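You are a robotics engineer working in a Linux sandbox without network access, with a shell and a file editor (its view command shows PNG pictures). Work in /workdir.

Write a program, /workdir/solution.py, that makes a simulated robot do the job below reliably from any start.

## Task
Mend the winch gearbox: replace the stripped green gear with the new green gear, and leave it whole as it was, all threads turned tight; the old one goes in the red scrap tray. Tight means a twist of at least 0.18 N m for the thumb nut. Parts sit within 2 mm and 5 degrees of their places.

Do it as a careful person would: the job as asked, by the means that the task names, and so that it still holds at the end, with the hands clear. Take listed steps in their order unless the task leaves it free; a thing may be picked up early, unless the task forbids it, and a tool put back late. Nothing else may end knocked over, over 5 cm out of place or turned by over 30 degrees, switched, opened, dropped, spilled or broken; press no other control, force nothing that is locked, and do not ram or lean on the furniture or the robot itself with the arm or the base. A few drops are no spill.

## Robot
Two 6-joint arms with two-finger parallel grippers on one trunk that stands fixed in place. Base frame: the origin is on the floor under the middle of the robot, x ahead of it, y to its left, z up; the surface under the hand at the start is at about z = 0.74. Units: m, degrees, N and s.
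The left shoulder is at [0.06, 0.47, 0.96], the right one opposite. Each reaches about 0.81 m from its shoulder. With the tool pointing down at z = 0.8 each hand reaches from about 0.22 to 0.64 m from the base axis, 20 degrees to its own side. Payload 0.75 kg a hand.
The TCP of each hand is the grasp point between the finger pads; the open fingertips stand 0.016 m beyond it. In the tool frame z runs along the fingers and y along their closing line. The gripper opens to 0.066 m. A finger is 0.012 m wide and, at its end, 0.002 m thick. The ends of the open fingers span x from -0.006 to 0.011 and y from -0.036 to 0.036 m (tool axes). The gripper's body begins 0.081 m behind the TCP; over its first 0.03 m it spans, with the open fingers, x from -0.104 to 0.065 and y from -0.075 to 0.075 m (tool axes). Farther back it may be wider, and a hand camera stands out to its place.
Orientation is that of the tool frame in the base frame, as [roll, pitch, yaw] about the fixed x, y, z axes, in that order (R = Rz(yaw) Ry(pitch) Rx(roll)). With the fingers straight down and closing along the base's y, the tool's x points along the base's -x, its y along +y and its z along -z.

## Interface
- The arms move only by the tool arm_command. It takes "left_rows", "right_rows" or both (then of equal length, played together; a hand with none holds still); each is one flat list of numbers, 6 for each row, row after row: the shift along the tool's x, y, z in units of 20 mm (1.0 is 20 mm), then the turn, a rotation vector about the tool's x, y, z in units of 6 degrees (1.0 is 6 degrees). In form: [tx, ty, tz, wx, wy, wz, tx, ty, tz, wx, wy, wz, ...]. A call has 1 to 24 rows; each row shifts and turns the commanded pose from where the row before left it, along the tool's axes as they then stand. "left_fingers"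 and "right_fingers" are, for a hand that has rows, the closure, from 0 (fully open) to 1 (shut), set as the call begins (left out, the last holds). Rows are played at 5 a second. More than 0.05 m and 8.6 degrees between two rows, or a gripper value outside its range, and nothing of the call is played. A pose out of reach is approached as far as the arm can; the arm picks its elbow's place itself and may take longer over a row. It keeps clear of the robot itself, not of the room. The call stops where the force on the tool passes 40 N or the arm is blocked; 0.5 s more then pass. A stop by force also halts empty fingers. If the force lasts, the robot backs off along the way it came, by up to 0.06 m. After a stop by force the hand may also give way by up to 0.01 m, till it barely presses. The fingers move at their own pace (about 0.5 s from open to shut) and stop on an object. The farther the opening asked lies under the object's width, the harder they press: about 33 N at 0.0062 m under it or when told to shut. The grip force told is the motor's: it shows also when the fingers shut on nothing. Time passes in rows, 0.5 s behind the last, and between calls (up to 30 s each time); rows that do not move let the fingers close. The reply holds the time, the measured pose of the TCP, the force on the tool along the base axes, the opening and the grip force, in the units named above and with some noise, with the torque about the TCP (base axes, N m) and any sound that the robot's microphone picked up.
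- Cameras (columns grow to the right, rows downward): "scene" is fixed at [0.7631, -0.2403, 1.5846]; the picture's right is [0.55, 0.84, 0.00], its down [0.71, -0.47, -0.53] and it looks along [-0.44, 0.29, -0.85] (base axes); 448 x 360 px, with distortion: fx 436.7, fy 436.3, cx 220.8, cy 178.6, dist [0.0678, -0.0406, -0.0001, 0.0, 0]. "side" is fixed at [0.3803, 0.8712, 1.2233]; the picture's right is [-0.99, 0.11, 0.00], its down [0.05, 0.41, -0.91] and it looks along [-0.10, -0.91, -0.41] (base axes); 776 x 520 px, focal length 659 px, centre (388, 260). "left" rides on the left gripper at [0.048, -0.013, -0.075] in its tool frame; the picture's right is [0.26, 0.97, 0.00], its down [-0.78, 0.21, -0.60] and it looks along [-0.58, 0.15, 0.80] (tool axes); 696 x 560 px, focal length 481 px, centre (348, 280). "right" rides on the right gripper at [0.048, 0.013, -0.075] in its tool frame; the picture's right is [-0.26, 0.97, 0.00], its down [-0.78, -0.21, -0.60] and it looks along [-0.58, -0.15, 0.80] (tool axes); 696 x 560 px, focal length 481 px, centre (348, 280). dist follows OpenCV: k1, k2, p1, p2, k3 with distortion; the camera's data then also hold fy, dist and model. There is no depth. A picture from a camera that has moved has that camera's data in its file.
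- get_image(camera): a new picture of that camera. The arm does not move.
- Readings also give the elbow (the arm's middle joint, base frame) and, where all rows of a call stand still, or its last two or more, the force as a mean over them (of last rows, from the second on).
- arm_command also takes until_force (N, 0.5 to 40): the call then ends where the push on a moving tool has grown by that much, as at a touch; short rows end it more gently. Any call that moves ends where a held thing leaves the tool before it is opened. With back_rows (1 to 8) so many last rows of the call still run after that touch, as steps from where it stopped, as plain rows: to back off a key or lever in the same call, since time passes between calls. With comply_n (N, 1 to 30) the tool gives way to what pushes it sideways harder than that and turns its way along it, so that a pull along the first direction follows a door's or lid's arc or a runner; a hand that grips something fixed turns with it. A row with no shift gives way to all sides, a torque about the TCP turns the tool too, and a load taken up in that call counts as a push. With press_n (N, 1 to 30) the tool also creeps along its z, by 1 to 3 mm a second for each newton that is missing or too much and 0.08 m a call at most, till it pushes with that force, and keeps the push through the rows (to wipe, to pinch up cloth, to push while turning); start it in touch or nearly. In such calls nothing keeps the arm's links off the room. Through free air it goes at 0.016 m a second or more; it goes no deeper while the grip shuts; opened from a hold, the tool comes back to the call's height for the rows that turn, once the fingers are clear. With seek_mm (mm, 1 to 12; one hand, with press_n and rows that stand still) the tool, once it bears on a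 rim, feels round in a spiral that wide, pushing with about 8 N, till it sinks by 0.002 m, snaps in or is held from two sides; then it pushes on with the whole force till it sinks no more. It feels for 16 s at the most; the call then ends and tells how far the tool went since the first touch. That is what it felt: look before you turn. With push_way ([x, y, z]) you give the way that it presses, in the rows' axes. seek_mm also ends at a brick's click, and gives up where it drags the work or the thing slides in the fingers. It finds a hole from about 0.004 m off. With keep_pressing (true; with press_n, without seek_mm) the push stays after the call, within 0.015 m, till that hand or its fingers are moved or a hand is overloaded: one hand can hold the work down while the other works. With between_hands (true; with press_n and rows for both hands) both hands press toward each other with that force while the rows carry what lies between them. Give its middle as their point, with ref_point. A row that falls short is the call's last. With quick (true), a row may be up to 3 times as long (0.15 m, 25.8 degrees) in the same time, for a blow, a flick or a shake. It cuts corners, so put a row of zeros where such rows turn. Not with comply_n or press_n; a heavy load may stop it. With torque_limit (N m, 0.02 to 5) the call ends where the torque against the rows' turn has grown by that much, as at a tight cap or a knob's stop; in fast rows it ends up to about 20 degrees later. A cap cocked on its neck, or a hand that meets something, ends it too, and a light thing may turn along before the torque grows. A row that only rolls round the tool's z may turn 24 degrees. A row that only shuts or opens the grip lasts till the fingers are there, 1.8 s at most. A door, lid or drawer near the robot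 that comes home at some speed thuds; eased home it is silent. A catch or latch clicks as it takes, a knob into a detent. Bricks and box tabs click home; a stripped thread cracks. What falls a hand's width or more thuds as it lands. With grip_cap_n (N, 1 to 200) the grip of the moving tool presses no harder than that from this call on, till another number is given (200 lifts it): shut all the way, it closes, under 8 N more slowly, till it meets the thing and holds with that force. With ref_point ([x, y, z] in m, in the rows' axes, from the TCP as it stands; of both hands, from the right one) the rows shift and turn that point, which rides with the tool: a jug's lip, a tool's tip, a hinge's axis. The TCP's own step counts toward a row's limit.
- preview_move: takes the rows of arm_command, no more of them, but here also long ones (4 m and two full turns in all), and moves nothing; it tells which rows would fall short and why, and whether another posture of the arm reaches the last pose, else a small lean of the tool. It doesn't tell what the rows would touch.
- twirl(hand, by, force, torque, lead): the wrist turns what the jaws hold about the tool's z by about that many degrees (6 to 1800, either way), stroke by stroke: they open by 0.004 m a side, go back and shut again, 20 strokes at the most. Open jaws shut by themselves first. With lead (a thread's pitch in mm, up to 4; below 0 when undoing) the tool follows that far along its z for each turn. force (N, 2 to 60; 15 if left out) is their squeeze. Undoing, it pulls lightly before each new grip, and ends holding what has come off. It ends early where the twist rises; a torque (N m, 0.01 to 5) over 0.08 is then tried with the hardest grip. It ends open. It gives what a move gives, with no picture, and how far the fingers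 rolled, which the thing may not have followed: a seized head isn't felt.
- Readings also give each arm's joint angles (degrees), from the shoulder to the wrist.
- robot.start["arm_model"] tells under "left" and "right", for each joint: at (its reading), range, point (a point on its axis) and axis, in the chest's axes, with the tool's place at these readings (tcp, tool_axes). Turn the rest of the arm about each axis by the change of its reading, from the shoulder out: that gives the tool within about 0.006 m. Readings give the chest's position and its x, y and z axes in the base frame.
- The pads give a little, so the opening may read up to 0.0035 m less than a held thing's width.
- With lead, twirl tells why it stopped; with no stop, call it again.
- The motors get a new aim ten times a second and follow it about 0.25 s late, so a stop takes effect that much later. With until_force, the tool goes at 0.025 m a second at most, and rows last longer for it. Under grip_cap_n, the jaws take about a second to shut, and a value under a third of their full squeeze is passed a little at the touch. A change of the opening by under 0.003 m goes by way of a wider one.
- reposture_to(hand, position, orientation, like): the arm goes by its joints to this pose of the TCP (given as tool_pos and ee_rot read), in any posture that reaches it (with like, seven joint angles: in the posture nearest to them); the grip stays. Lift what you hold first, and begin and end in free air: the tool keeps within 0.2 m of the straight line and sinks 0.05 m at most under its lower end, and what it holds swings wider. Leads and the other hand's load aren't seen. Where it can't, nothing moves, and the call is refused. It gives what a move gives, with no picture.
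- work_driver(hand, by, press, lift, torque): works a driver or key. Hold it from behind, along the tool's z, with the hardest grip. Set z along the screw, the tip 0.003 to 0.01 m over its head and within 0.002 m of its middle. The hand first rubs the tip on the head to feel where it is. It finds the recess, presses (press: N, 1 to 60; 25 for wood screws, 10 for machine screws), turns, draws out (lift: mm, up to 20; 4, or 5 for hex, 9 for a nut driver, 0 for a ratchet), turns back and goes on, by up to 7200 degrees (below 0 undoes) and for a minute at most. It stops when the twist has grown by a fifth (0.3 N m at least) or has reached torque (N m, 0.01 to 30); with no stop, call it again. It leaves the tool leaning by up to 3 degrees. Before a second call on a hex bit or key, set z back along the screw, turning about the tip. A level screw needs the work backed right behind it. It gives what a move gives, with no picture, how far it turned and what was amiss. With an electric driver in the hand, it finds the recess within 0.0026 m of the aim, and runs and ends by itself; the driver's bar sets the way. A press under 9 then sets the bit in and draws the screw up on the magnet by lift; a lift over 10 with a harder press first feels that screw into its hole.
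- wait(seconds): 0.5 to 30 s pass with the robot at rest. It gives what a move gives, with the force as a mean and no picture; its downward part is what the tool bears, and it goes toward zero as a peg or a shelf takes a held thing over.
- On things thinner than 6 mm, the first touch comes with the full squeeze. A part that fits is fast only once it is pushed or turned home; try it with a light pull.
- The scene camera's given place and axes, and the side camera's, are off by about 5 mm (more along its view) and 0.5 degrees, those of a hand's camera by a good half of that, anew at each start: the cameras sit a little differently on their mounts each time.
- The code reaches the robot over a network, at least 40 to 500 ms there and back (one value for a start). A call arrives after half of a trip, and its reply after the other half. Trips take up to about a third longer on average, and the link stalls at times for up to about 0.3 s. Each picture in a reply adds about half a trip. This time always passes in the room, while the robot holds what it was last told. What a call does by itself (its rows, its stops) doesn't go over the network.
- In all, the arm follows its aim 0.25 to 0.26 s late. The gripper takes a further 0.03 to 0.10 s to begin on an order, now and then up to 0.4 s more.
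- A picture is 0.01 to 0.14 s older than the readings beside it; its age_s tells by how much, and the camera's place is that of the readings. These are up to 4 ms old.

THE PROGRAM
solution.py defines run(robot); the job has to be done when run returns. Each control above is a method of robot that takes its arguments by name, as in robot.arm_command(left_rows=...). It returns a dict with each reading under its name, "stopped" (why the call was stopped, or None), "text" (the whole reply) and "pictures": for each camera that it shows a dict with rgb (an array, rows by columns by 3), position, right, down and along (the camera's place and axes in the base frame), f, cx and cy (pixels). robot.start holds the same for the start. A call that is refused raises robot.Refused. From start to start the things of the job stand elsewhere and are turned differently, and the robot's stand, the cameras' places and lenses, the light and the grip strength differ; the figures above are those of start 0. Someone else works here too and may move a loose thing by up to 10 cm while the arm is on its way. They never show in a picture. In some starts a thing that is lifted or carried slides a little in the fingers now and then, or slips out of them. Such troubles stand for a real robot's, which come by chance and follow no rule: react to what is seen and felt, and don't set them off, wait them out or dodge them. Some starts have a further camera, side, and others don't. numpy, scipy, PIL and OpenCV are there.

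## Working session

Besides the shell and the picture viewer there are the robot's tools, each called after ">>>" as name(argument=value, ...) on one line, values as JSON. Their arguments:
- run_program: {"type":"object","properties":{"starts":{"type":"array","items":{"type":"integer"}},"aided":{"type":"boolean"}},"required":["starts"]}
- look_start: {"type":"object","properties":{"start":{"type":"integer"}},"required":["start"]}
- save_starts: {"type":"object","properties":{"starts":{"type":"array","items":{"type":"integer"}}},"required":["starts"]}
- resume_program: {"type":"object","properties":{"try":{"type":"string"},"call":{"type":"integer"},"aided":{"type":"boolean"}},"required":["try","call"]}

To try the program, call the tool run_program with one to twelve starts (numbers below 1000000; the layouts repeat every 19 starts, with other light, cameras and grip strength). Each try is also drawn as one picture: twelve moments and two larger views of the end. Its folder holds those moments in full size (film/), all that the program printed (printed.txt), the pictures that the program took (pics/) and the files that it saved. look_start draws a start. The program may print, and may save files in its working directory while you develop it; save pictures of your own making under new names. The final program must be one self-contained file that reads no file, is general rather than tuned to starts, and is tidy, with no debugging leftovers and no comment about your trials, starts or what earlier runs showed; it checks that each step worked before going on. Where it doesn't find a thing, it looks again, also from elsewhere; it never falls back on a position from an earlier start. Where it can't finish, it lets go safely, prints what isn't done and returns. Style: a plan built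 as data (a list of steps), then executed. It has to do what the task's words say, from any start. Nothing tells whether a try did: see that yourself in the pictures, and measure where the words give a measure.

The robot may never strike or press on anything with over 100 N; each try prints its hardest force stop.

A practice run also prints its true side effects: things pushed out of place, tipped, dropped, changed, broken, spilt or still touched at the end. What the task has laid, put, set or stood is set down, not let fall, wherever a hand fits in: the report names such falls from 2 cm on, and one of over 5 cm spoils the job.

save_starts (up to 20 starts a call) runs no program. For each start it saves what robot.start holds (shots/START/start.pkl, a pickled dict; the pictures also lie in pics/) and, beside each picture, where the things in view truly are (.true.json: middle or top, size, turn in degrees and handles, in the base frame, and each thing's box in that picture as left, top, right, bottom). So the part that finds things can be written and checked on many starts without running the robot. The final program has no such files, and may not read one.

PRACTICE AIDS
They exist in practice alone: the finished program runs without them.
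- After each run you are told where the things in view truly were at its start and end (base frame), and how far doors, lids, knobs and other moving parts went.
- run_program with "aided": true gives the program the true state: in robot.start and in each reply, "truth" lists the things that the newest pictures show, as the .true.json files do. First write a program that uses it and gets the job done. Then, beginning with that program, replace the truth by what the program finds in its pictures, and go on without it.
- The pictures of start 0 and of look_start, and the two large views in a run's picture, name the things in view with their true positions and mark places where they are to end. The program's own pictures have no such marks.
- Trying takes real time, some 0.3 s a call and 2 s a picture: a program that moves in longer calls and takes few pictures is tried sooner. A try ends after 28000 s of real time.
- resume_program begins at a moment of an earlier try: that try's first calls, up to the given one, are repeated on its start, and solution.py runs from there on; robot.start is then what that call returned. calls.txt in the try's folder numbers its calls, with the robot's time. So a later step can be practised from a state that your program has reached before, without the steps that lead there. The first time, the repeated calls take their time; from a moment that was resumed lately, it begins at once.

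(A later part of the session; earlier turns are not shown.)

```bash
cd /workdir && cat src/30_vision.py src/35_find.py
```

```text
# ---------------------------------------------------------------- pictures

def edge_field(tones, valid):
    """The direction of the edges at each pixel, as the cosine and sine of twice its angle."""
    gx, gy = (cv2.Sobel(tones, -1, 1 - k, k) / 8 for k in (0, 1))
    xx, yy, xy = (gx * gx).sum(2), (gy * gy).sum(2), (gx * gy).sum(2)
    return (np.dstack([xx - yy, 2 * xy]) * (valid / (xx + yy + 0.035 ** 2))[..., None]).astype(np.float32)


def edge_stencil(pixels, normals, size):
    """The like of edge_field for edge points of a shape."""
    stencil, cells = np.zeros((size[1], size[0], 2), np.float32), np.round(pixels).astype(int)
    np.add.at(stencil, (cells[:, 1], cells[:, 0]),
              np.c_[normals[:, 0] ** 2 - normals[:, 1] ** 2, 2 * normals[:, 0] * normals[:, 1]] / len(cells))
    return cv2.GaussianBlur(stencil, (0, 0), 0.8)


class View:
    """A picture with its camera's pose; free marks the pixels that the fingers do not cover."""
    HUES = {"red": (-22, 9), "orange": (10, 36), "green": (85, 168), "blue": (205, 245)}

    def __init__(self, picture):
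        self.rgb = np.ascontiguousarray(picture["rgb"])
        self.height, self.width = self.rgb.shape[:2]
        self.focal = np.array([picture["f"], picture.get("fy", picture["f"])])
        self.middle = np.array([picture["cx"], picture["cy"]]) - 0.5
        self.dist = np.asarray(picture.get("dist", np.zeros(5)), float)
        axes = Rotation.from_matrix(np.c_[picture["right"], picture["down"], picture["along"]]).as_matrix()
        self.pose = frame(axes, 1000 * np.asarray(picture["position"]))
        self.smooth = cv2.GaussianBlur(self.rgb.astype(np.float32), (0, 0), 0.9)
        mix = np.array([[1 / 3, 1 / 3, 1 / 3], [1.2, -1.2, 0], [-0.5, -0.5, 1]], np.float32)
        self.tones = cv2.transform(np.log(self.smooth + 18), mix)
        self.slopes = [cv2.Sobel(self.tones, -1, 1 - k, k) / 8 for k in (0, 1)]
        self.free = np.ones((self.height, self.width), np.uint8)
        self.field = None

    def pixels(self, points):
        """Pixels of points that are given in the camera's frame."""
        flat = points[..., :2] / np.maximum(points[..., 2:], 1.0)
        if self.dist.any():
            square = np.minimum((flat ** 2).sum(-1, keepdims=True), 1.0)
            flat = flat * (1 + square * (self.dist[0] + square * (self.dist[1] + square * self.dist[4])))
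        return flat * self.focal + self.middle

    def on_plane(self, pixel, height):
        """The point at that height which the pixel shows."""
        way = self.pose[:3, :3] @ np.r_[(pixel - self.middle) / self.focal, 1]
        return self.pose[:3, 3] + way * (height - self.pose[2, 3]) / min(way[2], -0.05)

    def shows(self, pixels):
        cells = np.round(pixels).astype(int)
        inside = ((cells > 3) & (cells < (self.width - 4, self.height - 4))).all(-1)
        inside[inside] = self.free[cells[inside][:, 1], cells[inside][:, 0]] > 0
        return inside

    def cover(self, points):
        """Marks the hull of these points of the camera's frame as not free."""
        hull = cv2.convexHull(np.clip(self.pixels(points), -4000, 4000).astype(np.int32))
        cv2.fillConvexPoly(self.free, hull, 0)

    def mask_fingers(self, tool_in_camera, opening):
        for side in (-1, 1):
            tip, root = finger_corners(side, opening)
            self.cover(apply(tool_in_camera, np.vstack([tip, root, root + 0.45 * (root - tip)])))
            knuckle = [(x, side * (opening / 2 + y), z) for x, z in ((-24, -35), (26, -37), (-24, -62), (29, -62))
                       for y in (7, 45)]
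            self.cover(apply(tool_in_camera, knuckle))
        self.free = cv2.erode(self.free, np.ones((9, 9), np.uint8))

    def colour(self, name):
        """The pixels of that colour; black is what is much darker than the table."""
        if name == "black":
            grey = self.smooth.mean(2)
            laid, seen = self.from_above(grey, np.arange(300.0, 520, 8), np.arange(-600.0, 600, 8), TABLE)
            return (grey < 0.62 * np.percentile(laid[seen] if seen.any() else grey, 60)) & (self.free > 0)
        hue, saturation, value = cv2.split(cv2.cvtColor(self.smooth / 255, cv2.COLOR_RGB2HSV))
        low, high = self.HUES[name]
        least = 0.28 if name == "green" else 0.45
        return ((hue - low) % 360 < high - low) & (saturation > least) & (value > 0.09) & (self.free > 0)

    def from_above(self, image, xs, ys, height):
        """The image laid out on a level grid (rows along x), and which cells the picture shows."""
        grid = np.stack(np.broadcast_arrays(xs[:, None], ys[None], height), -1)
        points = apply(inv(self.pose), grid)
        pixels = self.pixels(points)
        seen = self.shows(pixels) & (points[..., 2] > 20)
        return cv2.remap(image.astype(np.float32), pixels.astype(np.float32), None, cv2.INTER_LINEAR), seen

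    def edge_strength(self, pixels, normals):
        """The slope across the wanted direction at rows of pixels, and how much it is an edge of that direction."""
        along_x, along_y = (cv2.remap(s, pixels.astype(np.float32), None, cv2.INTER_LINEAR) for s in self.slopes)
        a, b = normals[:, None, None, 0], normals[:, None, None, 1]
        across = np.linalg.norm(along_x * a + along_y * b, axis=2)
        aside = np.linalg.norm(along_x * b - along_y * a, axis=2)
        return across, across ** 2 / (across ** 2 + 3 * aside ** 2 + 1e-9) * across / (across + 0.03)

    def find_edges(self, pixels, normals, reach):
        """How far along each normal the likeliest edge lies, and how clear it is."""
        step = 0.5 if reach < 2.4 else 1.0
        offsets = np.arange(-max(3, int(2.5 * reach)), max(3, int(2.5 * reach)) + 0.01, step)
        slope, clear = self.edge_strength(pixels[:, None] + offsets[:, None] * normals[:, None], normals)
        clear[:, [0, -1]] = 0
        clear[:, 1:-1] *= (slope[:, 1:-1] >= slope[:, :-2]) & (slope[:, 1:-1] > slope[:, 2:])
        best = np.clip((clear * np.exp(-0.5 * (offsets / reach) ** 2)).argmax(1), 1, len(offsets) - 2)
        row = np.arange(len(pixels))
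        before, at, after = slope[row, best - 1], slope[row, best], slope[row, best + 1]
        fine = np.clip(0.5 * (before - after) / np.minimum(before - 2 * at + after, -1e-9), -1, 1)
        return offsets[best] + step * fine, clear[row, best]

    def best_shift(self, pixels, normals, reach):
        """The shift of at most reach pixels that lays these edges best on the picture's, and its score."""
        if self.field is None:
            self.field = edge_field(cv2.GaussianBlur(self.tones, (0, 0), 1.4)[::2, ::2], self.free[::2, ::2])
        cells, half = np.round(pixels / 2).astype(int), int(reach / 2) + 1
        low, high = cells.min(0) - 2, cells.max(0) + 3
        move = np.array([[1.0, 0, half - low[0]], [0, 1.0, half - low[1]]])
        window = cv2.warpAffine(self.field, move, tuple(int(n) for n in high - low + 2 * half))
        match = cv2.matchTemplate(window, edge_stencil(cells - low, normals, high - low), cv2.TM_CCORR)
        _, score, _, corner = cv2.minMaxLoc(match)
        return 2.0 * (np.array(corner) - half), score


class Fit:
    """Lays the edges of parts on a picture by one rigid motion.

    group and others are lists of (part, pose in the camera's frame); the others only hide things.
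    doubt is the covariance of the motion about pivot, in the camera's frame.
    """

    def __init__(self, view, group, others, pivot, doubt):
        self.view, self.group, self.others, self.pivot, self.doubt = view, group, others, pivot, doubt
        self.motion, self.score, self.count, self.information = np.eye(4), 0.0, 0, np.zeros((6, 6))

    def hidden(self, points, motion, skip=None):
        hit = np.zeros(len(points), bool)
        for part, pose in [(part, motion @ pose) for part, pose in self.group] + self.others:
            back = inv(pose)
            local = apply(back, points)
            for solid in part.solids:
                if solid is not skip:
                    hit |= solid.hides(local, back[:3, 3])
        return hit

    def in_view(self, rows, pose, motion, skip=None):
        """Points, tangents and weights of these edge rows, and which of them can be seen."""
        points = apply(pose, rows[:, :3])
        seen = (rows[:, 9] > 0) & (points[:, 2] > 20) & self.view.shows(self.view.pixels(points))
        lifted = points[seen] + 0.25 * rows[seen, 3:6] @ pose[:3, :3].T - 0.1 * unit(points[seen])
        seen[seen] = ~self.hidden(lifted, motion, skip)
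        return np.c_[points, rows[:, 6:9] @ pose[:3, :3].T, rows[:, 9]], seen

    def samples(self, motion, teeth=True):
        found = []
        for part, pose in self.group:
            pose = motion @ pose
            rows = np.vstack([s.edges(inv(pose)[:3, 3]) for s in part.solids if teeth or not s.teeth])
            rows, seen = self.in_view(rows, pose, motion)
            found.append(rows[seen])
        return np.vstack(found)

    def project(self, samples, motion=np.eye(4)):
        points = apply(motion, samples[:, :3])
        pixels = self.view.pixels(points)
        along = unit(self.view.pixels(points + 0.1 * samples[:, 3:6] @ motion[:3, :3].T) - pixels)
        return points, pixels, np.c_[along[:, 1], -along[:, 0]]

    def sensitivity(self, points, directions):
        """Pixels moved along the directions for each unit of twist."""
        depth = points[:, 2:]
        shift = self.view.focal[0] * np.c_[directions, -(directions * points[:, :2] / depth).sum(1)] / depth
        return np.c_[shift, np.cross(points - self.pivot, shift)]

    def guesses(self, teeth):
        """The best few motions of a coarse search over the doubt."""
        samples = self.samples(self.motion, teeth)
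        if len(samples) < 15:
            return []
        root = np.linalg.cholesky(self.doubt)
        flow = np.stack([self.sensitivity(samples[:, :3], np.tile(way, (len(samples), 1))) @ root for way in np.eye(2)])
        mean = flow.mean(1)
        slide = np.linalg.pinv(mean)
        rest = (flow @ (np.eye(6) - slide @ mean)).reshape(-1, 6) / np.sqrt(len(samples))
        _, sizes, modes = np.linalg.svd(rest, full_matrices=False)
        steps = [min(int(2.2 * size / 3.5 + 0.4), most) for size, most in zip(sizes, (4, 3, 1))]
        reach = min(3 * np.linalg.norm(mean, 2) + 3, 130)
        found = []
        for place in itertools.product(*[np.linspace(-2, 2, 2 * n + 1) if n else [0] for n in steps]):
            six = np.array(place) @ modes[:3]
            _, pixels, normals = self.project(samples, twist(root @ six, self.pivot))
            shift, score = self.view.best_shift(pixels, normals, reach)
            six = six + slide @ shift
            found.append((score * np.exp(-0.01 * six @ six), twist(root @ six, self.pivot) @ self.motion))
        return [motion for _, motion in sorted(found, key=lambda item: -item[0])[:3]]

    def refine(self, motion, reaches=(3, 2.2, 1.6, 1.3, 1, 1), teeth=True):
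        """Gives the score, the motion, the number of edge points and their information matrix."""
        prior = np.linalg.inv(self.doubt)
        for turn, reach in enumerate(reaches):
            if turn % 3 == 0:
                samples, base = self.samples(motion, teeth), inv(motion)
                if len(samples) < 15:
                    return 0.0, motion, 0, np.zeros((6, 6))
            points, pixels, normals = self.project(samples, motion @ base)
            offsets, clear = self.view.find_edges(pixels, normals, 1.3 * reach)
            slopes, so_far, step = self.sensitivity(points, normals), untwist(motion, self.pivot), np.zeros(6)
            for _ in range(4):
                weights = clear ** 2 * samples[:, 6] / (1 + ((offsets - slopes @ step) / (0.8 * reach)) ** 2) ** 2
                information = (slopes.T * weights) @ slopes
                step = np.linalg.solve(information + prior, (slopes.T * weights) @ offsets - prior @ so_far)
            motion = twist(step, self.pivot) @ motion
        score = np.average(clear * np.exp(-0.5 * offsets ** 2), weights=samples[:, 6])
        return score, motion, len(samples), information

    def turn_teeth(self, motion):
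        """Sets the phase of each toothed solid of the group to what the picture shows."""
        for part, pose in self.group:
            pose = motion @ pose
            for solid in (solid for solid in part.solids if solid.teeth):
                phases, rows, trial = solid.phase + np.arange(-6, 6) * 30 / solid.teeth, [], copy.copy(solid)
                for phase in phases:
                    trial.set_phase(phase)
                    rows.append(trial.edges(inv(pose)[:3, 3])[:len(trial.points)])
                samples, seen = self.in_view(np.vstack(rows), pose, motion, solid)
                if seen.sum() < 14 * len(phases):
                    continue
                _, pixels, normals = self.project(samples[seen])
                offsets, clear = self.view.find_edges(pixels, normals, 1.5)
                scores = np.zeros(len(seen))
                scores[seen] = clear * np.exp(-0.5 * (offsets / 1.5) ** 2)
                scores = scores.reshape(len(phases), -1).sum(1) / (seen.reshape(len(phases), -1).sum(1) + 5)
                best = scores.argmax()
                before, at, after = scores[best - 1], scores[best], scores[(best + 1) % len(phases)]
                solid.set_phase(phases[best] + 0.5 * (before - after) / min(before - 2 * at + after, -1e-9)
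                                * 30 / solid.teeth)

    def run(self, search=True, teeth=True):
        """Fits the group; with teeth false, the coarse search does not rely on the gears' phases."""
        starts = [self.motion] + (self.guesses(teeth) if search else [])
        tried = [self.refine(motion, teeth=teeth) for motion in starts]
        prior = np.linalg.inv(self.doubt)
        sixes = [untwist(result[1], self.pivot) for result in tried]
        best = np.argmax([result[0] * np.exp(-0.004 * six @ prior @ six) for result, six in zip(tried, sixes)])
        self.turn_teeth(tried[best][1])
        self.score, self.motion, self.count, self.information = self.refine(tried[best][1], (2, 1.5, 1.2, 1, 1))
        return self


def fit_fingers(view, tool_in_camera, opening):
    """The twist of the tool in its own frame that lays the fingers' outlines on the picture, with its information."""
    rows = []
    for side in (-1, 1):
        tip, root = finger_corners(side, opening)
        for a, b, out, shares in ((tip[0], tip[1], UP, np.linspace(0.15, 0.85, 12)),
                                  (tip[0], root[0], -X, np.linspace(0.04, 0.75, 24)),
                                  (tip[2], root[2], side * Y, np.linspace(0.04, 0.75, 24))):
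            rows += [np.r_[a + share * (b - a), unit(b - a), out] for share in shares]
    rows, grey = np.array(rows), view.smooth.mean(2)
    prior, six = np.linalg.inv(spread(3.0, 0.3)), np.zeros(6)

    def pixels_at(motion, offset=0.0):
        return view.pixels(apply(tool_in_camera @ twist(motion, np.zeros(3)), rows[:, :3] + offset))

    for reach in (45, 32, 22, 14, 8, 5, 4):
        pixels = pixels_at(six)
        along = unit(pixels_at(six, 0.1 * rows[:, 3:6]) - pixels)
        normals = np.c_[along[:, 1], -along[:, 0]]
        normals *= np.sign(((pixels_at(six, 0.1 * rows[:, 6:]) - pixels) * normals).sum(1))[:, None]
        offsets = np.arange(-reach, reach + 0.1, 0.5)
        path = (pixels[:, None] + offsets[:, None] * normals[:, None]).astype(np.float32)
        level = cv2.remap(grey, path, None, cv2.INTER_LINEAR, borderMode=cv2.BORDER_REPLICATE)
        rise = 2 * np.gradient(level, axis=1)
        peaks = (rise >= np.roll(rise, 1, 1)) & (rise > np.roll(rise, -1, 1))
        merit = peaks * rise / (np.maximum.accumulate(level, 1) + 10) * np.exp(-0.5 * (offsets / reach) ** 2)
        best, row = np.clip(merit.argmax(1), 1, len(offsets) - 2), np.arange(len(rows))
        before, at, after = rise[row, best - 1], rise[row, best], rise[row, best + 1]
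        found = offsets[best] + np.clip(0.25 * (before - after) / np.minimum(before - 2 * at + after, -1e-9), -0.5, 0.5)
        slopes = np.array([((pixels_at(six + 1e-4 * way) - pixels) * normals).sum(1) / 1e-4 for way in np.eye(6)]).T
        step = np.zeros(6)
        for scale in (1.0, 0.5, 0.25, 0.2):
            weights = (at > 2.5) * view.shows(pixels) / (1 + ((found - slopes @ step) / (scale * reach)) ** 2) ** 2
            information = (slopes.T * weights) @ slopes / 4
            step = np.linalg.solve(information + prior, (slopes.T * weights) @ found / 4 - prior @ six)
        six = six + step
    return six, information, weights.mean()

# ---------------------------------------------------------------- finding things anywhere in a picture

GRID_X, GRID_Y = np.arange(180.0, 700, 4), np.arange(-760.0, 760, 4)
GRID = np.stack(np.broadcast_arrays(GRID_X[:, None], GRID_Y[None], TABLE), -1)


def ring(x, radius, height, count=8):
    return [np.array([x, 0, height]) + radius * heading(angle) for angle in np.arange(count) * 360 / count]


def blobs(view, colour, height):
    """The patches of a colour on the table as (middle, area in mm2), the largest first."""
    laid, seen = view.from_above(view.colour(colour), GRID_X, GRID_Y, height)
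    mask = cv2.morphologyEx(((laid > 0.4) & seen).astype(np.uint8), cv2.MORPH_CLOSE, np.ones((3, 3), np.uint8))
    _, _, sizes, middles = cv2.connectedComponentsWithStats(mask)
    found = [(np.array([GRID_X[0] + 4 * row, GRID_Y[0] + 4 * column, height]), 16.0 * size[4])
             for size, (column, row) in zip(sizes[1:], middles[1:])]
    return sorted(found, key=lambda blob: -blob[1])


def best_place(view, probes, anchors, reach, yaws):
    """The upright pose near an anchor that suits the probes best, and its score.

    A probe is (image, points, weight): the image is read where the points fall, and is neutral where they are unseen.
    """
    def scores(places, yaws):
        total = np.zeros((len(yaws), len(places)))
        back = inv(view.pose)
        for image, points, weight in probes:
            turned = np.array([apply(upright((0, 0, 0), yaw), points) for yaw in yaws])
            pixels = view.pixels(apply(back, turned[:, None] + places[None, :, None]))
            cells = np.clip(np.round(pixels).astype(int), 0, (view.width - 1, view.height - 1))
            total += weight * np.where(view.shows(pixels), image[cells[..., 1], cells[..., 0]], 0.3).mean(2)
        return total

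    best = (-np.inf, None)
    for anchor in anchors:
        place, around, span = np.r_[anchor[:2], TABLE], np.array(yaws, float), reach
        for turns in (np.arange(-6, 6.1, 1.5), np.arange(-2, 2.1, 0.5), None):
            steps = np.linspace(-span, span, 9)
            places = place + np.array([(x, y, 0) for x in steps for y in steps])
            total = scores(places, around)
            row, column = np.unravel_index(total.argmax(), total.shape)
            place, yaw, span = places[column], around[row], span / 3
            around = None if turns is None else yaw + turns
        best = max(best, (total.max(), upright(place, yaw)), key=lambda item: item[0])
    return best


def find_gearbox(view, parts):
    """The gearbox's pose by its coloured gears on the dark case, or None."""
    def soft(mask):
        return cv2.GaussianBlur(mask.astype(np.float32), (0, 0), 1.2)

    gears = [("orange", -18, 42)] + [(part.colour, part.seat[0, 3], part.seat[2, 3] + 8) for part in parts
                                     if part.mounted and part.colour and part.toothed]
    probes = [(soft(view.colour(colour)), ring(x + 18, 21, height) + ring(x + 18, 12, height), 2 / len(gears))
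              for colour, x, height in gears]
    dark = soft(view.colour("black"))
    inside = [(x + 18, y, 30) for x in (-108, -90, -70, 90, 108) for y in (-33, -24, 24, 33)]
    outside = [(x + 18, y, 15) for x in (-105, -70, 0, 70, 105) for y in (-54, 54)]
    outside += [(x + 18, y, 15) for x in (-130, 130) for y in (-30, 0, 30)]
    probes += [(dark, inside, 1.0), (dark, outside, -0.7)]
    anchors = [middle for middle, area in blobs(view, "orange", TABLE + 48) if 150 < area < 6000][:6]
    score, pose = best_place(view, probes, anchors, 24, range(0, 360, 9))
    say("find gearbox", score)
    return pose @ frame(at=18 * X) if score > 0.8 else None


def find_tray(view):
    """The red scrap tray's pose, or None."""
    red = cv2.GaussianBlur(view.colour("red").astype(np.float32), (0, 0), 1.5)

    def square(half, height):
        return [apply(upright((0, 0, 0), yaw), (half, along, height))
                for yaw in range(0, 360, 90) for along in (-42, -21, 0, 21, 42)]

    probes = [(red, square(55, 29) + square(52, 3) + square(30, 4), 1.0), (red, square(68, 15) + square(76, 15), -1.0)]
    anchors = [middle for middle, area in blobs(view, "red", TABLE + 15) if area > 3000][:3]
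    score, pose = best_place(view, probes, anchors, 54, range(0, 90, 9))
    say("find tray", score)
    return pose if score > 0.3 else None


def find_bar(view, bar):
    """The few poses at which the outline of the bar's top suits the picture best."""
    xs, ys = np.arange(100.0, 720, 2), np.arange(-800.0, 800, 2)
    tones, seen = view.from_above(view.tones, xs, ys, TABLE + bar.height)
    top, left, rows, columns = np.array(cv2.boundingRect(seen.astype(np.uint8)))[[1, 0, 3, 2]]
    field = cv2.copyMakeBorder(edge_field(tones, seen)[top:top + rows, left:left + columns], *[60] * 4, 0)
    outline = np.vstack([np.c_[solid.points, solid.normals] for solid in bar.solids])
    found = []
    for yaw in np.arange(0, 180, 2.0):
        turn = rot(UP * yaw * DEG)[1::-1, :2]
        stencil = edge_stencil(outline[:, :2] @ turn.T / 2 + 60, outline[:, 2:] @ turn.T, (121, 121))
        _, score, _, (column, row) = cv2.minMaxLoc(cv2.matchTemplate(field, stencil, cv2.TM_CCORR))
        found.append((score, upright((xs[top + row], ys[left + column], TABLE), yaw)))
    poses = []
    for _, pose in sorted(found, key=lambda item: -item[0]):
        if all(np.abs(apply(inv(other) @ pose, [(-60, 0, 0), (60, 0, 0)])[:, 1]).max() > 12 for other in poses):
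            poses.append(pose)
    return poses[:4]


def find_table_edge(view, before):
    """Where the table ends toward the robot, given that it reaches at least to x = before."""
    xs = np.arange(max(before, 240.0), 224, -4)
    tones, seen = view.from_above(view.tones, xs, GRID_Y, TABLE)
    steps = [np.linalg.norm(np.median(step[both], 0)) if both.any() else 1.0
             for step, both in zip(tones[2:] - tones[:-2], seen[2:] & seen[:-2])]
    return xs[np.argmax(np.array(steps) >= 0.7 * max(steps))]


def bare_table(view):
    """Which cells of the grid look like bare table, and which the picture shows at all."""
    tones, seen = view.from_above(cv2.GaussianBlur(view.tones, (0, 0), view.width / 500), GRID_X, GRID_Y, TABLE)
    seen = cv2.erode(seen.astype(np.uint8), np.ones((3, 3))) > 0
    strip = seen & (GRID[..., 0] > 300) & (GRID[..., 0] < 520)
    if not strip.any():
        return strip, strip
    off = tones - np.percentile(tones[strip], (60,), axis=0) * (1, 0, 0) - np.median(tones[strip], 0) * (0, 1, 1)
    slope = np.sqrt(sum(cv2.Sobel(tones, -1, 1 - k, k) ** 2 for k in (0, 1)).sum(2)) / 8
    return (off[..., 0] > -0.5) & (np.linalg.norm(off[..., 1:], axis=2) < 0.13) & (slope < 0.06), seen
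```

```bash
cd /workdir && cat src/50_bench.py src/60_look.py
```

```text
# ---------------------------------------------------------------- the bench: what is where

class Bench:
    """Knows where the arms and the parts are.

    One Kalman filter holds both arms' calibration and the place (x, y, yaw) of the gearbox, which stands loose.
    """
    SCATTER = spread(0.3, 0.14)       # what the calibration leaves unexplained

    def __init__(self, robot):
        self.robot = robot
        self.state = np.zeros(37)
        self.covariance = np.diag(np.r_[Arm.PRIOR, Arm.PRIOR, 0, 0, 0] ** 2)
        self.slots = {"left": slice(0, 17), "right": slice(17, 34)}
        self.arms = [Arm(robot, name, self.state[slot]) for name, slot in self.slots.items()]
        self.parts = make_parts()
        self.tray = self.parts["scrap tray"]
        self.bare, self.mapped, self.table_edge = np.zeros(GRID.shape[:2]), np.zeros(GRID.shape[:2]), 0.0

    # ---- places

    @property
    def box(self):
        return upright((*self.state[34:36], TABLE), self.state[36] / DEG)

    def seat(self, part):
        return self.box @ part.seat

    def holder(self, part):
        return part.hand.tool() if part.hand else self.box if part.mounted else np.eye(4)

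    def pose_of(self, part):
        return self.holder(part) @ part.place

    def put(self, part, pose, hand=None, mounted=False):
        """Notes where a part is and what it moves with."""
        for arm in self.arms:
            arm.holding = part if arm is hand else None if arm.holding is part else arm.holding
        part.hand, part.mounted = hand, mounted
        part.place = inv(self.holder(part)) @ pose

    def off_seat(self, part):
        """The part's pose against its seat."""
        return inv(self.seat(part)) @ self.pose_of(part)

    def rise(self, part):
        return self.off_seat(part)[2, 3]

    def known(self, but=None):
        return [part for part in self.parts.values() if part.place is not None and part is not but]

    def nearest_arm(self, pose):
        return min(self.arms, key=lambda arm: arm.distance(pose[:3, 3]))

    # ---- the filter

    def doubt_box(self, shift, turn):
        self.covariance[34:, 34:] += np.diag([shift, shift, turn * DEG]) ** 2

    def update(self, mismatch, noise):
        """Iterated Kalman update; mismatch() gives measured minus expected, and its slopes by the state."""
        before = self.state.copy()
        for _ in range(3):
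            error, slopes = mismatch()
            gain = self.covariance @ slopes.T @ np.linalg.inv(slopes @ self.covariance @ slopes.T + noise)
            self.state[:] = before + gain @ (error + slopes @ (self.state - before))
        kept = np.eye(37) - gain @ slopes
        self.covariance = kept @ self.covariance @ kept.T + gain @ noise @ gain.T

    def learn_mount(self, arm, view):
        """Finds how the camera sits on the gripper from the fingers' outlines."""
        view.free[:] = 1
        six, information, share = fit_fingers(view, inv(arm.mount), arm.opening)
        say("mount", arm.name, six[:3], "share %.2f" % share)
        if share > 0.45:
            noise = np.linalg.inv(information + np.diag([0.01] * 3 + [100] * 3)) + spread(0.15, 0.05)
            self.update(lambda: (-six - arm.values[11:], np.eye(37)[self.slots[arm.name]][11:]), 3 * noise)

    def sight_slopes(self, arm, pivot):
        """The camera's twist against the gearbox for each unit of the state."""
        slopes = np.zeros((6, 37))
        slopes[:, self.slots[arm.name]] = arm.camera_slopes(pivot)
        slopes[:, 34:] = -lever(pivot - self.box[:3, 3])[:, [0, 1, 5]]
        return slopes

    # ---- reading pictures

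    def in_camera(self, view, parts):
        return [(part, inv(view.pose) @ self.pose_of(part)) for part in parts]

    def sight(self, arm, view, without=None):
        """Fits the gearbox in a hand's picture and updates the filter; tells whether it was seen well."""
        fixed = [part for part in self.known(without) if part.mounted]
        others = [part for part in self.known() if part.hand is arm or part is without]
        along = np.clip(apply(inv(self.box), arm.tool()[:3, 3])[0], -100, 100)
        pivot, axes = apply(self.box, (along, 0, 80)), np.kron(np.eye(2), view.pose[:3, :3])
        slopes = self.sight_slopes(arm, pivot)
        doubt = axes.T @ (slopes @ self.covariance @ slopes.T + 4 * self.SCATTER) @ axes
        fit = Fit(view, self.in_camera(view, fixed), self.in_camera(view, others), apply(inv(view.pose), pivot), doubt)
        fit.run()
        note("sight " + arm.name, view, fit, untwist(view.pose @ inv(fit.motion) @ inv(view.pose), pivot))
        if fit.score < 0.3 or fit.count < 50:
            return False
        seen = inv(self.box) @ view.pose @ inv(fit.motion)
        noise = np.linalg.inv(axes @ fit.information @ axes.T / 4 + 1e-6 * np.eye(6)) + self.SCATTER

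        def mismatch():
            return untwist(self.box @ seen @ inv(arm.camera()), pivot), self.sight_slopes(arm, pivot)

        arm.nudge = np.zeros(3)
        error = mismatch()[0]
        surprise = error @ np.linalg.solve(slopes @ self.covariance @ slopes.T + noise, error)
        say("      surprise %.1f" % surprise, "box", self.state[34:36], "%.1f" % (self.state[36] / DEG))
        if surprise > 80:
            return False
        self.update(mismatch, noise)
        arm.nudge = (self.SCATTER @ np.linalg.solve(noise, mismatch()[0]))[:3]
        arm.place_view(view)
        return True

    def measure(self, view, part, guess, shift, turn):
        """Fits one part near a guess of its pose; gives the pose and how well it suits the picture."""
        pose = inv(view.pose) @ guess
        others = [other for other in self.known(part) if other.seat is not None]
        pivot, doubt = apply(pose, UP * part.height / 2), spread(shift, turn, pose[:3, :3])
        fit = Fit(view, [(part, pose)], self.in_camera(view, others), pivot, doubt).run(teeth=False)
        found = view.pose @ fit.motion @ pose
        note("measure " + part.name, view, fit, untwist(found @ inv(guess), apply(guess, UP * part.height / 2)))
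        return found, fit.score * min(fit.count / 40, 1)

    def search(self, view, part, near):
        """Looks for a loose part all over a hand's picture; gives its pose or None."""
        if part.round:
            size = np.pi * part.radius ** 2
            guesses = [upright(middle - UP * part.height / 3) for middle, area
                       in blobs(view, part.colour, TABLE + part.height / 3) if 0.3 * size < area < 3 * size]
        else:
            guesses = find_bar(view, part)
        twins = [self.pose_of(other) for other in self.known(part) if other.width == part.width]
        guesses = [guess for guess in guesses if all(apart(guess, twin) > part.radius for twin in twins)]
        for guess in sorted(guesses, key=lambda guess: apart(guess, near))[:5]:
            pose = self.measure(view, part, guess, 7, 9 if part.round else 2)[0]
            pose, score = self.measure(view, part, pose, 2, 4 if part.round else 1)
            if score > 0.27 and abs(pose[2, 3] - TABLE - 12) < 25:
                return pose
        return None

    def map_table(self, view):
        bare, seen = bare_table(view)
        self.bare += bare * seen
        self.mapped += seen
        note_map(self, view, bare, seen)

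    # ---- choosing grips and spots

    def awkwardness(self, arm, part, tools, rise):
        """For each pose of the tool, how hard it is to hold a part there and rise higher; inf if out of reach."""
        stretches = np.array([max(arm.stretch(tool), arm.stretch(shifted(tool, UP * rise))) for tool in tools])
        rolls = np.abs([arm.roll_at(tool) for tool in tools])
        costs = rolls / 45 + np.maximum(stretches - 578, 0) / 5 + np.array([tilt(tool, -UP) for tool in tools]) / 8
        costs[(stretches > arm.REACH - 3) | (rolls > 140)] = np.inf
        usable = np.isfinite(costs)
        if usable.any():
            hand = hand_points(part.width + 14)
            points = np.vstack([apply(tool, hand) for tool in np.array(tools)[usable]])
            for other in self.known(part):
                gaps = other.gap(apply(inv(self.pose_of(other)), points)).reshape(-1, len(hand)).min(1)
                costs[usable] += np.maximum(8 - gaps, 0) ** 2 / 10
            costs[usable] += np.maximum(TABLE + 2 - points[:, 2].reshape(-1, len(hand)).min(1), 0) ** 2
        return costs

    def headroom(self, part, pose):
        """How far above that pose the hand must be able to take the part."""
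        return part.post - part.seat[2, 3] + 25 if apart(pose, self.seat(part)) < 5 else 30

    def choose_grip(self, arm, part, poses, leans=range(0, 28, 3)):
        """The grip on a part at the first pose that serves the others too, and its cost."""
        best = (np.inf, None)
        for lean in leans:
            if lean / 6 < best[0]:
                grips = [part.grip(yaw, lean) for yaw in part.yaws]
                costs = [self.awkwardness(arm, part, [pose @ grip for grip in grips], self.headroom(part, pose))
                         for pose in poses]
                best = min(best, (lean / 6 + np.min(costs, 1).sum(), grips[costs[0].argmin()]), key=lambda b: b[0])
        return best

    def choose_yaw(self, part, pose):
        """The turn about its own axis at which the held part is best brought to that pose."""
        turns = [upright((0, 0, 0), yaw) for yaw in part.yaws]
        tools = [pose @ turn @ inv(part.place) for turn in turns]
        costs = self.awkwardness(part.hand, part, tools, self.headroom(part, pose) - 15)
        if np.isinf(costs.min()):
            raise Trouble(f"the {part.name} does not get there as it is held")
        return turns[costs.argmin()]

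    def free_spots(self, part, arms):
        """Poses on the bare table, with room round them and handy for these arms, the best first."""
        free = (self.bare > 0.55 * self.mapped) & (GRID[..., 0] > self.table_edge)
        gaps = {other: other.gap(apply(inv(self.pose_of(other)), GRID.reshape(-1, 3))).reshape(free.shape)
                for other in self.known(part)}
        gaps[self.tray] = np.abs(apply(inv(self.tray.place), GRID)).max(2) - 60
        free &= np.min(list(gaps.values()), 0) > 4
        room = 4 * cv2.distanceTransform(np.pad(free, 1).astype(np.uint8), cv2.DIST_L2, 3)[1:-1, 1:-1]
        from_box = gaps[self.parts["case"]]
        costs = from_box / 120 + np.maximum(80 - from_box, 0) / 15 + np.maximum(300 - GRID[..., 0], 0) / 15
        costs += np.maximum(GRID[..., 0] - self.table_edge - 130, 0) * np.abs(GRID[..., 1]) / 10000
        for arm in arms:
            distance = np.linalg.norm((GRID - arm.shoulder)[..., :2], axis=2)
            costs += (np.maximum(distance - 480, 0) / 70) ** 2 + np.maximum(290 - distance, 0) / 12
        spots = []
        for yaw in (0,) if part.round else range(0, 180, 15):
            line = np.zeros((61, 61), np.uint8)
            end = np.round(heading(yaw)[1::-1] * (0 if part.round else part.length / 4)).astype(int)
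            cv2.line(line, (30 - end).tolist(), (30 + end).tolist(), 1)
            space = cv2.erode(room, line, borderValue=0) - part.radius
            total = np.where(space > 10, costs + np.maximum(55 - space, 0) / 8, np.inf)[::4, ::4].ravel()
            spots += [(total[cell], upright(GRID[::4, ::4].reshape(-1, 3)[cell], yaw))
                      for cell in total.argsort()[:30] if np.isfinite(total[cell])]
        return [spot for _, spot in sorted(spots, key=lambda item: item[0])]

# ---------------------------------------------------------------- getting about and looking

class Lookout(Bench):
    """Moves the hands about and keeps the bench up to date by looking."""
    CARRY = TABLE + 114.0             # height of the lowest point of the hand and its load on the way

    def raised(self, arm, pose):
        """The pose, lifted to carrying height if it is lower."""
        points = np.vstack([TIPS] + ([apply(arm.holding.place, arm.holding.corners)] if arm.holding else []))
        return shifted(pose, UP * max(self.CARRY - apply(pose, points)[:, 2].min(), 0))

    def park(self, arm):
        spot = frame(hand_down(0), arm.shoulder + (250, 0, 50))
        if np.linalg.norm((arm.tool() - spot)[:3, 3]) > 40:
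            self.travel(arm, spot, alone=False)

    def travel(self, arm, pose, alone=True, **options):
        """Takes the hand to a pose: up, across and down, the other hand being out of the way."""
        for other in self.arms:
            if alone and other is not arm:
                self.park(other)
        now, way = arm.tool(), []
        if apart(pose, now) > 15 or np.linalg.norm(rotvec((pose @ inv(now))[:3, :3])) > 12 * DEG:
            way = [arm.leaning(self.raised(arm, end)) for end in (now, pose)
                   if self.raised(arm, end)[2, 3] > end[2, 3] + 4]
        arm.go(*way, pose, **options)

    def view_of(self, arm, point, distance=280, turn=0.0, lean=0.0):
        """Takes a picture in which the point lies between the fingertips."""
        straight = hand_down(arm.outward(point) + turn, lean)
        axis = np.cross(heading(arm.outward(point)), UP) * DEG
        for extra in range(0, 50, 2):
            rotation = rot(axis * extra) @ straight
            way = rot(axis * extra / 2) @ straight @ unit(np.array([-0.5, 0.14 * arm.side, 0.86]))
            pose = self.raised(arm, frame(rotation, point - distance * way - rotation @ arm.mount[:3, 3]))
            if arm.stretch(pose) < arm.REACH - 8:
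                break
        self.travel(arm, pose, opening=None if arm.holding else 66)
        return arm.picture()

    def fixed_views(self):
        """New pictures from the cameras that stand in the room."""
        for name in ("scene", "side"):
            if name in self.robot.start["pictures"]:
                yield View(self.robot.get_image(camera=name)["pictures"][name])

    def overviews(self):
        """Pictures of the whole table, the cheapest first."""
        yield from self.fixed_views()
        for arm in self.arms:
            self.park(arm)
        yield from self.fixed_views()
        for aside in (60, 260, 460):
            for arm in self.arms:
                yield self.view_of(arm, np.array([400, aside * arm.side, TABLE]), 380)

    def find_box(self, arm=None):
        """Finds the gearbox anew."""
        for view in self.overviews():
            pose = find_gearbox(view, self.parts.values())
            for _ in range(2):
                if pose is not None:
                    self.state[34:] = *pose[:2, 3], azimuth(pose[:3, 0]) * DEG
                    self.covariance[34:], self.covariance[:, 34:] = 0, 0
                    self.doubt_box(14, 6)
                    viewer = arm or self.nearest_arm(pose)
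                    close = self.view_of(viewer, apply(pose, UP * 60), 260)
                    if self.sight(viewer, close):
                        return
                    pose = find_gearbox(close, self.parts.values())
        raise Trouble("the gearbox is not to be seen")

    def look(self, arm, without=None):
        """Takes a picture at the gearbox and brings its place up to date."""
        view = arm.picture()
        for shift, turn in ((1.5, 0.7), (8, 4)):
            self.doubt_box(shift, turn)
            if self.sight(arm, view, without):
                return view
        self.find_box(arm)
        raise Trouble("the gearbox had to be found again")

    def calibrate(self, arm):
        """Gets to know an arm by looking at the gearbox from several sides."""
        good = 0
        for along, distance, turn, lean in ((0, 250, 0, 0), (-50, 200, 60, 12), (50, 200, -60, 12), (0, 180, 0, 0),
                                            (0, 220, 30, 0), (0, 220, -30, 0)):
            if good < 4:
                view = self.view_of(arm, apply(self.box, (along, 0, 70)), distance, turn, lean)
                self.learn_mount(arm, view)
                good += self.sight(arm, arm.place_view(view))
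                self.map_table(view)
        if good < 3:
            self.find_box()
            raise Trouble(f"the {arm.name} camera does not show the gearbox well")

    def find_scrap_tray(self):
        for view in self.overviews():
            self.tray.place = find_tray(view)
            if self.tray.place is not None:
                return
        raise Trouble("the scrap tray is not to be seen")

    def survey(self):
        """Finds the gearbox, the tray and the bare table, and calibrates the arms."""
        for arm in self.arms:
            self.learn_mount(arm, View(self.robot.start["pictures"][arm.name]))
        self.find_box()
        self.find_scrap_tray()
        for arm in sorted(self.arms, key=lambda arm: arm.distance(self.box[:3, 3])):
            self.calibrate(arm)
            for aside in (140, 330, 500):
                self.map_table(self.view_of(arm, np.array([390, aside * arm.side, TABLE]), 360))
        standing = np.vstack([apply(self.pose_of(part), part.corners) for part in (self.parts["case"], self.tray)])
        self.table_edge = find_table_edge(View(self.robot.start["pictures"]["scene"]), standing[:, 0].min())

    def likely_places(self, part):
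        """Where to look for a loose part, the likeliest first."""
        if part.place is not None:
            yield part.place
        if part.toothed:
            for view in self.fixed_views():
                for middle, area in blobs(view, part.colour, TABLE + 15)[:4]:
                    if 500 < area < 6000 and apart(upright(middle), self.box) > 70 and all(
                            apart(upright(middle), self.pose_of(other)) > 50
                            for other in self.known(part) if other.colour == part.colour):
                        yield upright(middle - UP * 15)
        if part.place is not None:
            for angle in range(0, 360, 90):
                yield shifted(part.place, 110 * heading(angle))
        for aside in (80, -80, 240, -240, 400, -400, 560, -560):
            yield upright((400, aside, TABLE))

    def locate(self, part):
        """Finds a loose part with a hand's camera."""
        for near in self.likely_places(part):
            at = np.r_[max(near[0, 3], 300), near[1, 3], TABLE]
            pose = self.search(self.view_of(self.nearest_arm(near), at), part, near)
            if pose is not None:
                return self.put(part, pose)
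        raise Trouble(f"the {part.name} is not to be seen")

    def check_hold(self, part, view):
        """Measures how a part sits in the fingers."""
        arm = part.hand
        if arm.opening < part.width - 5:
            raise Trouble(f"the {part.name} is not in the fingers")
        for shift, turn in ((1.5, 2.5), (4, 8)):
            pose, score = self.measure(view, part, self.pose_of(part), shift, turn)
            if score > 0.3:
                self.put(part, pose, arm)
                say("      in hand", part.place[:3, 3], part.place[:3, 2] / DEG, "open %.1f" % arm.opening, rel(self, part))
                return
        raise Trouble(f"the {part.name} does not show in the fingers")

    def check_mounted(self, part, view):
        """Measures how a part sits in the gearbox; tells whether it is on its post."""
        pose, score = self.measure(view, part, self.pose_of(part), (1, 1, 2.5), 1.5)
        found = score > 0.25 and apart(pose, self.seat(part)) < 3
        self.put(part, pose if found else self.pose_of(part), mounted=found)
        say("      mounted", found, rel(self, part))
        return found
```

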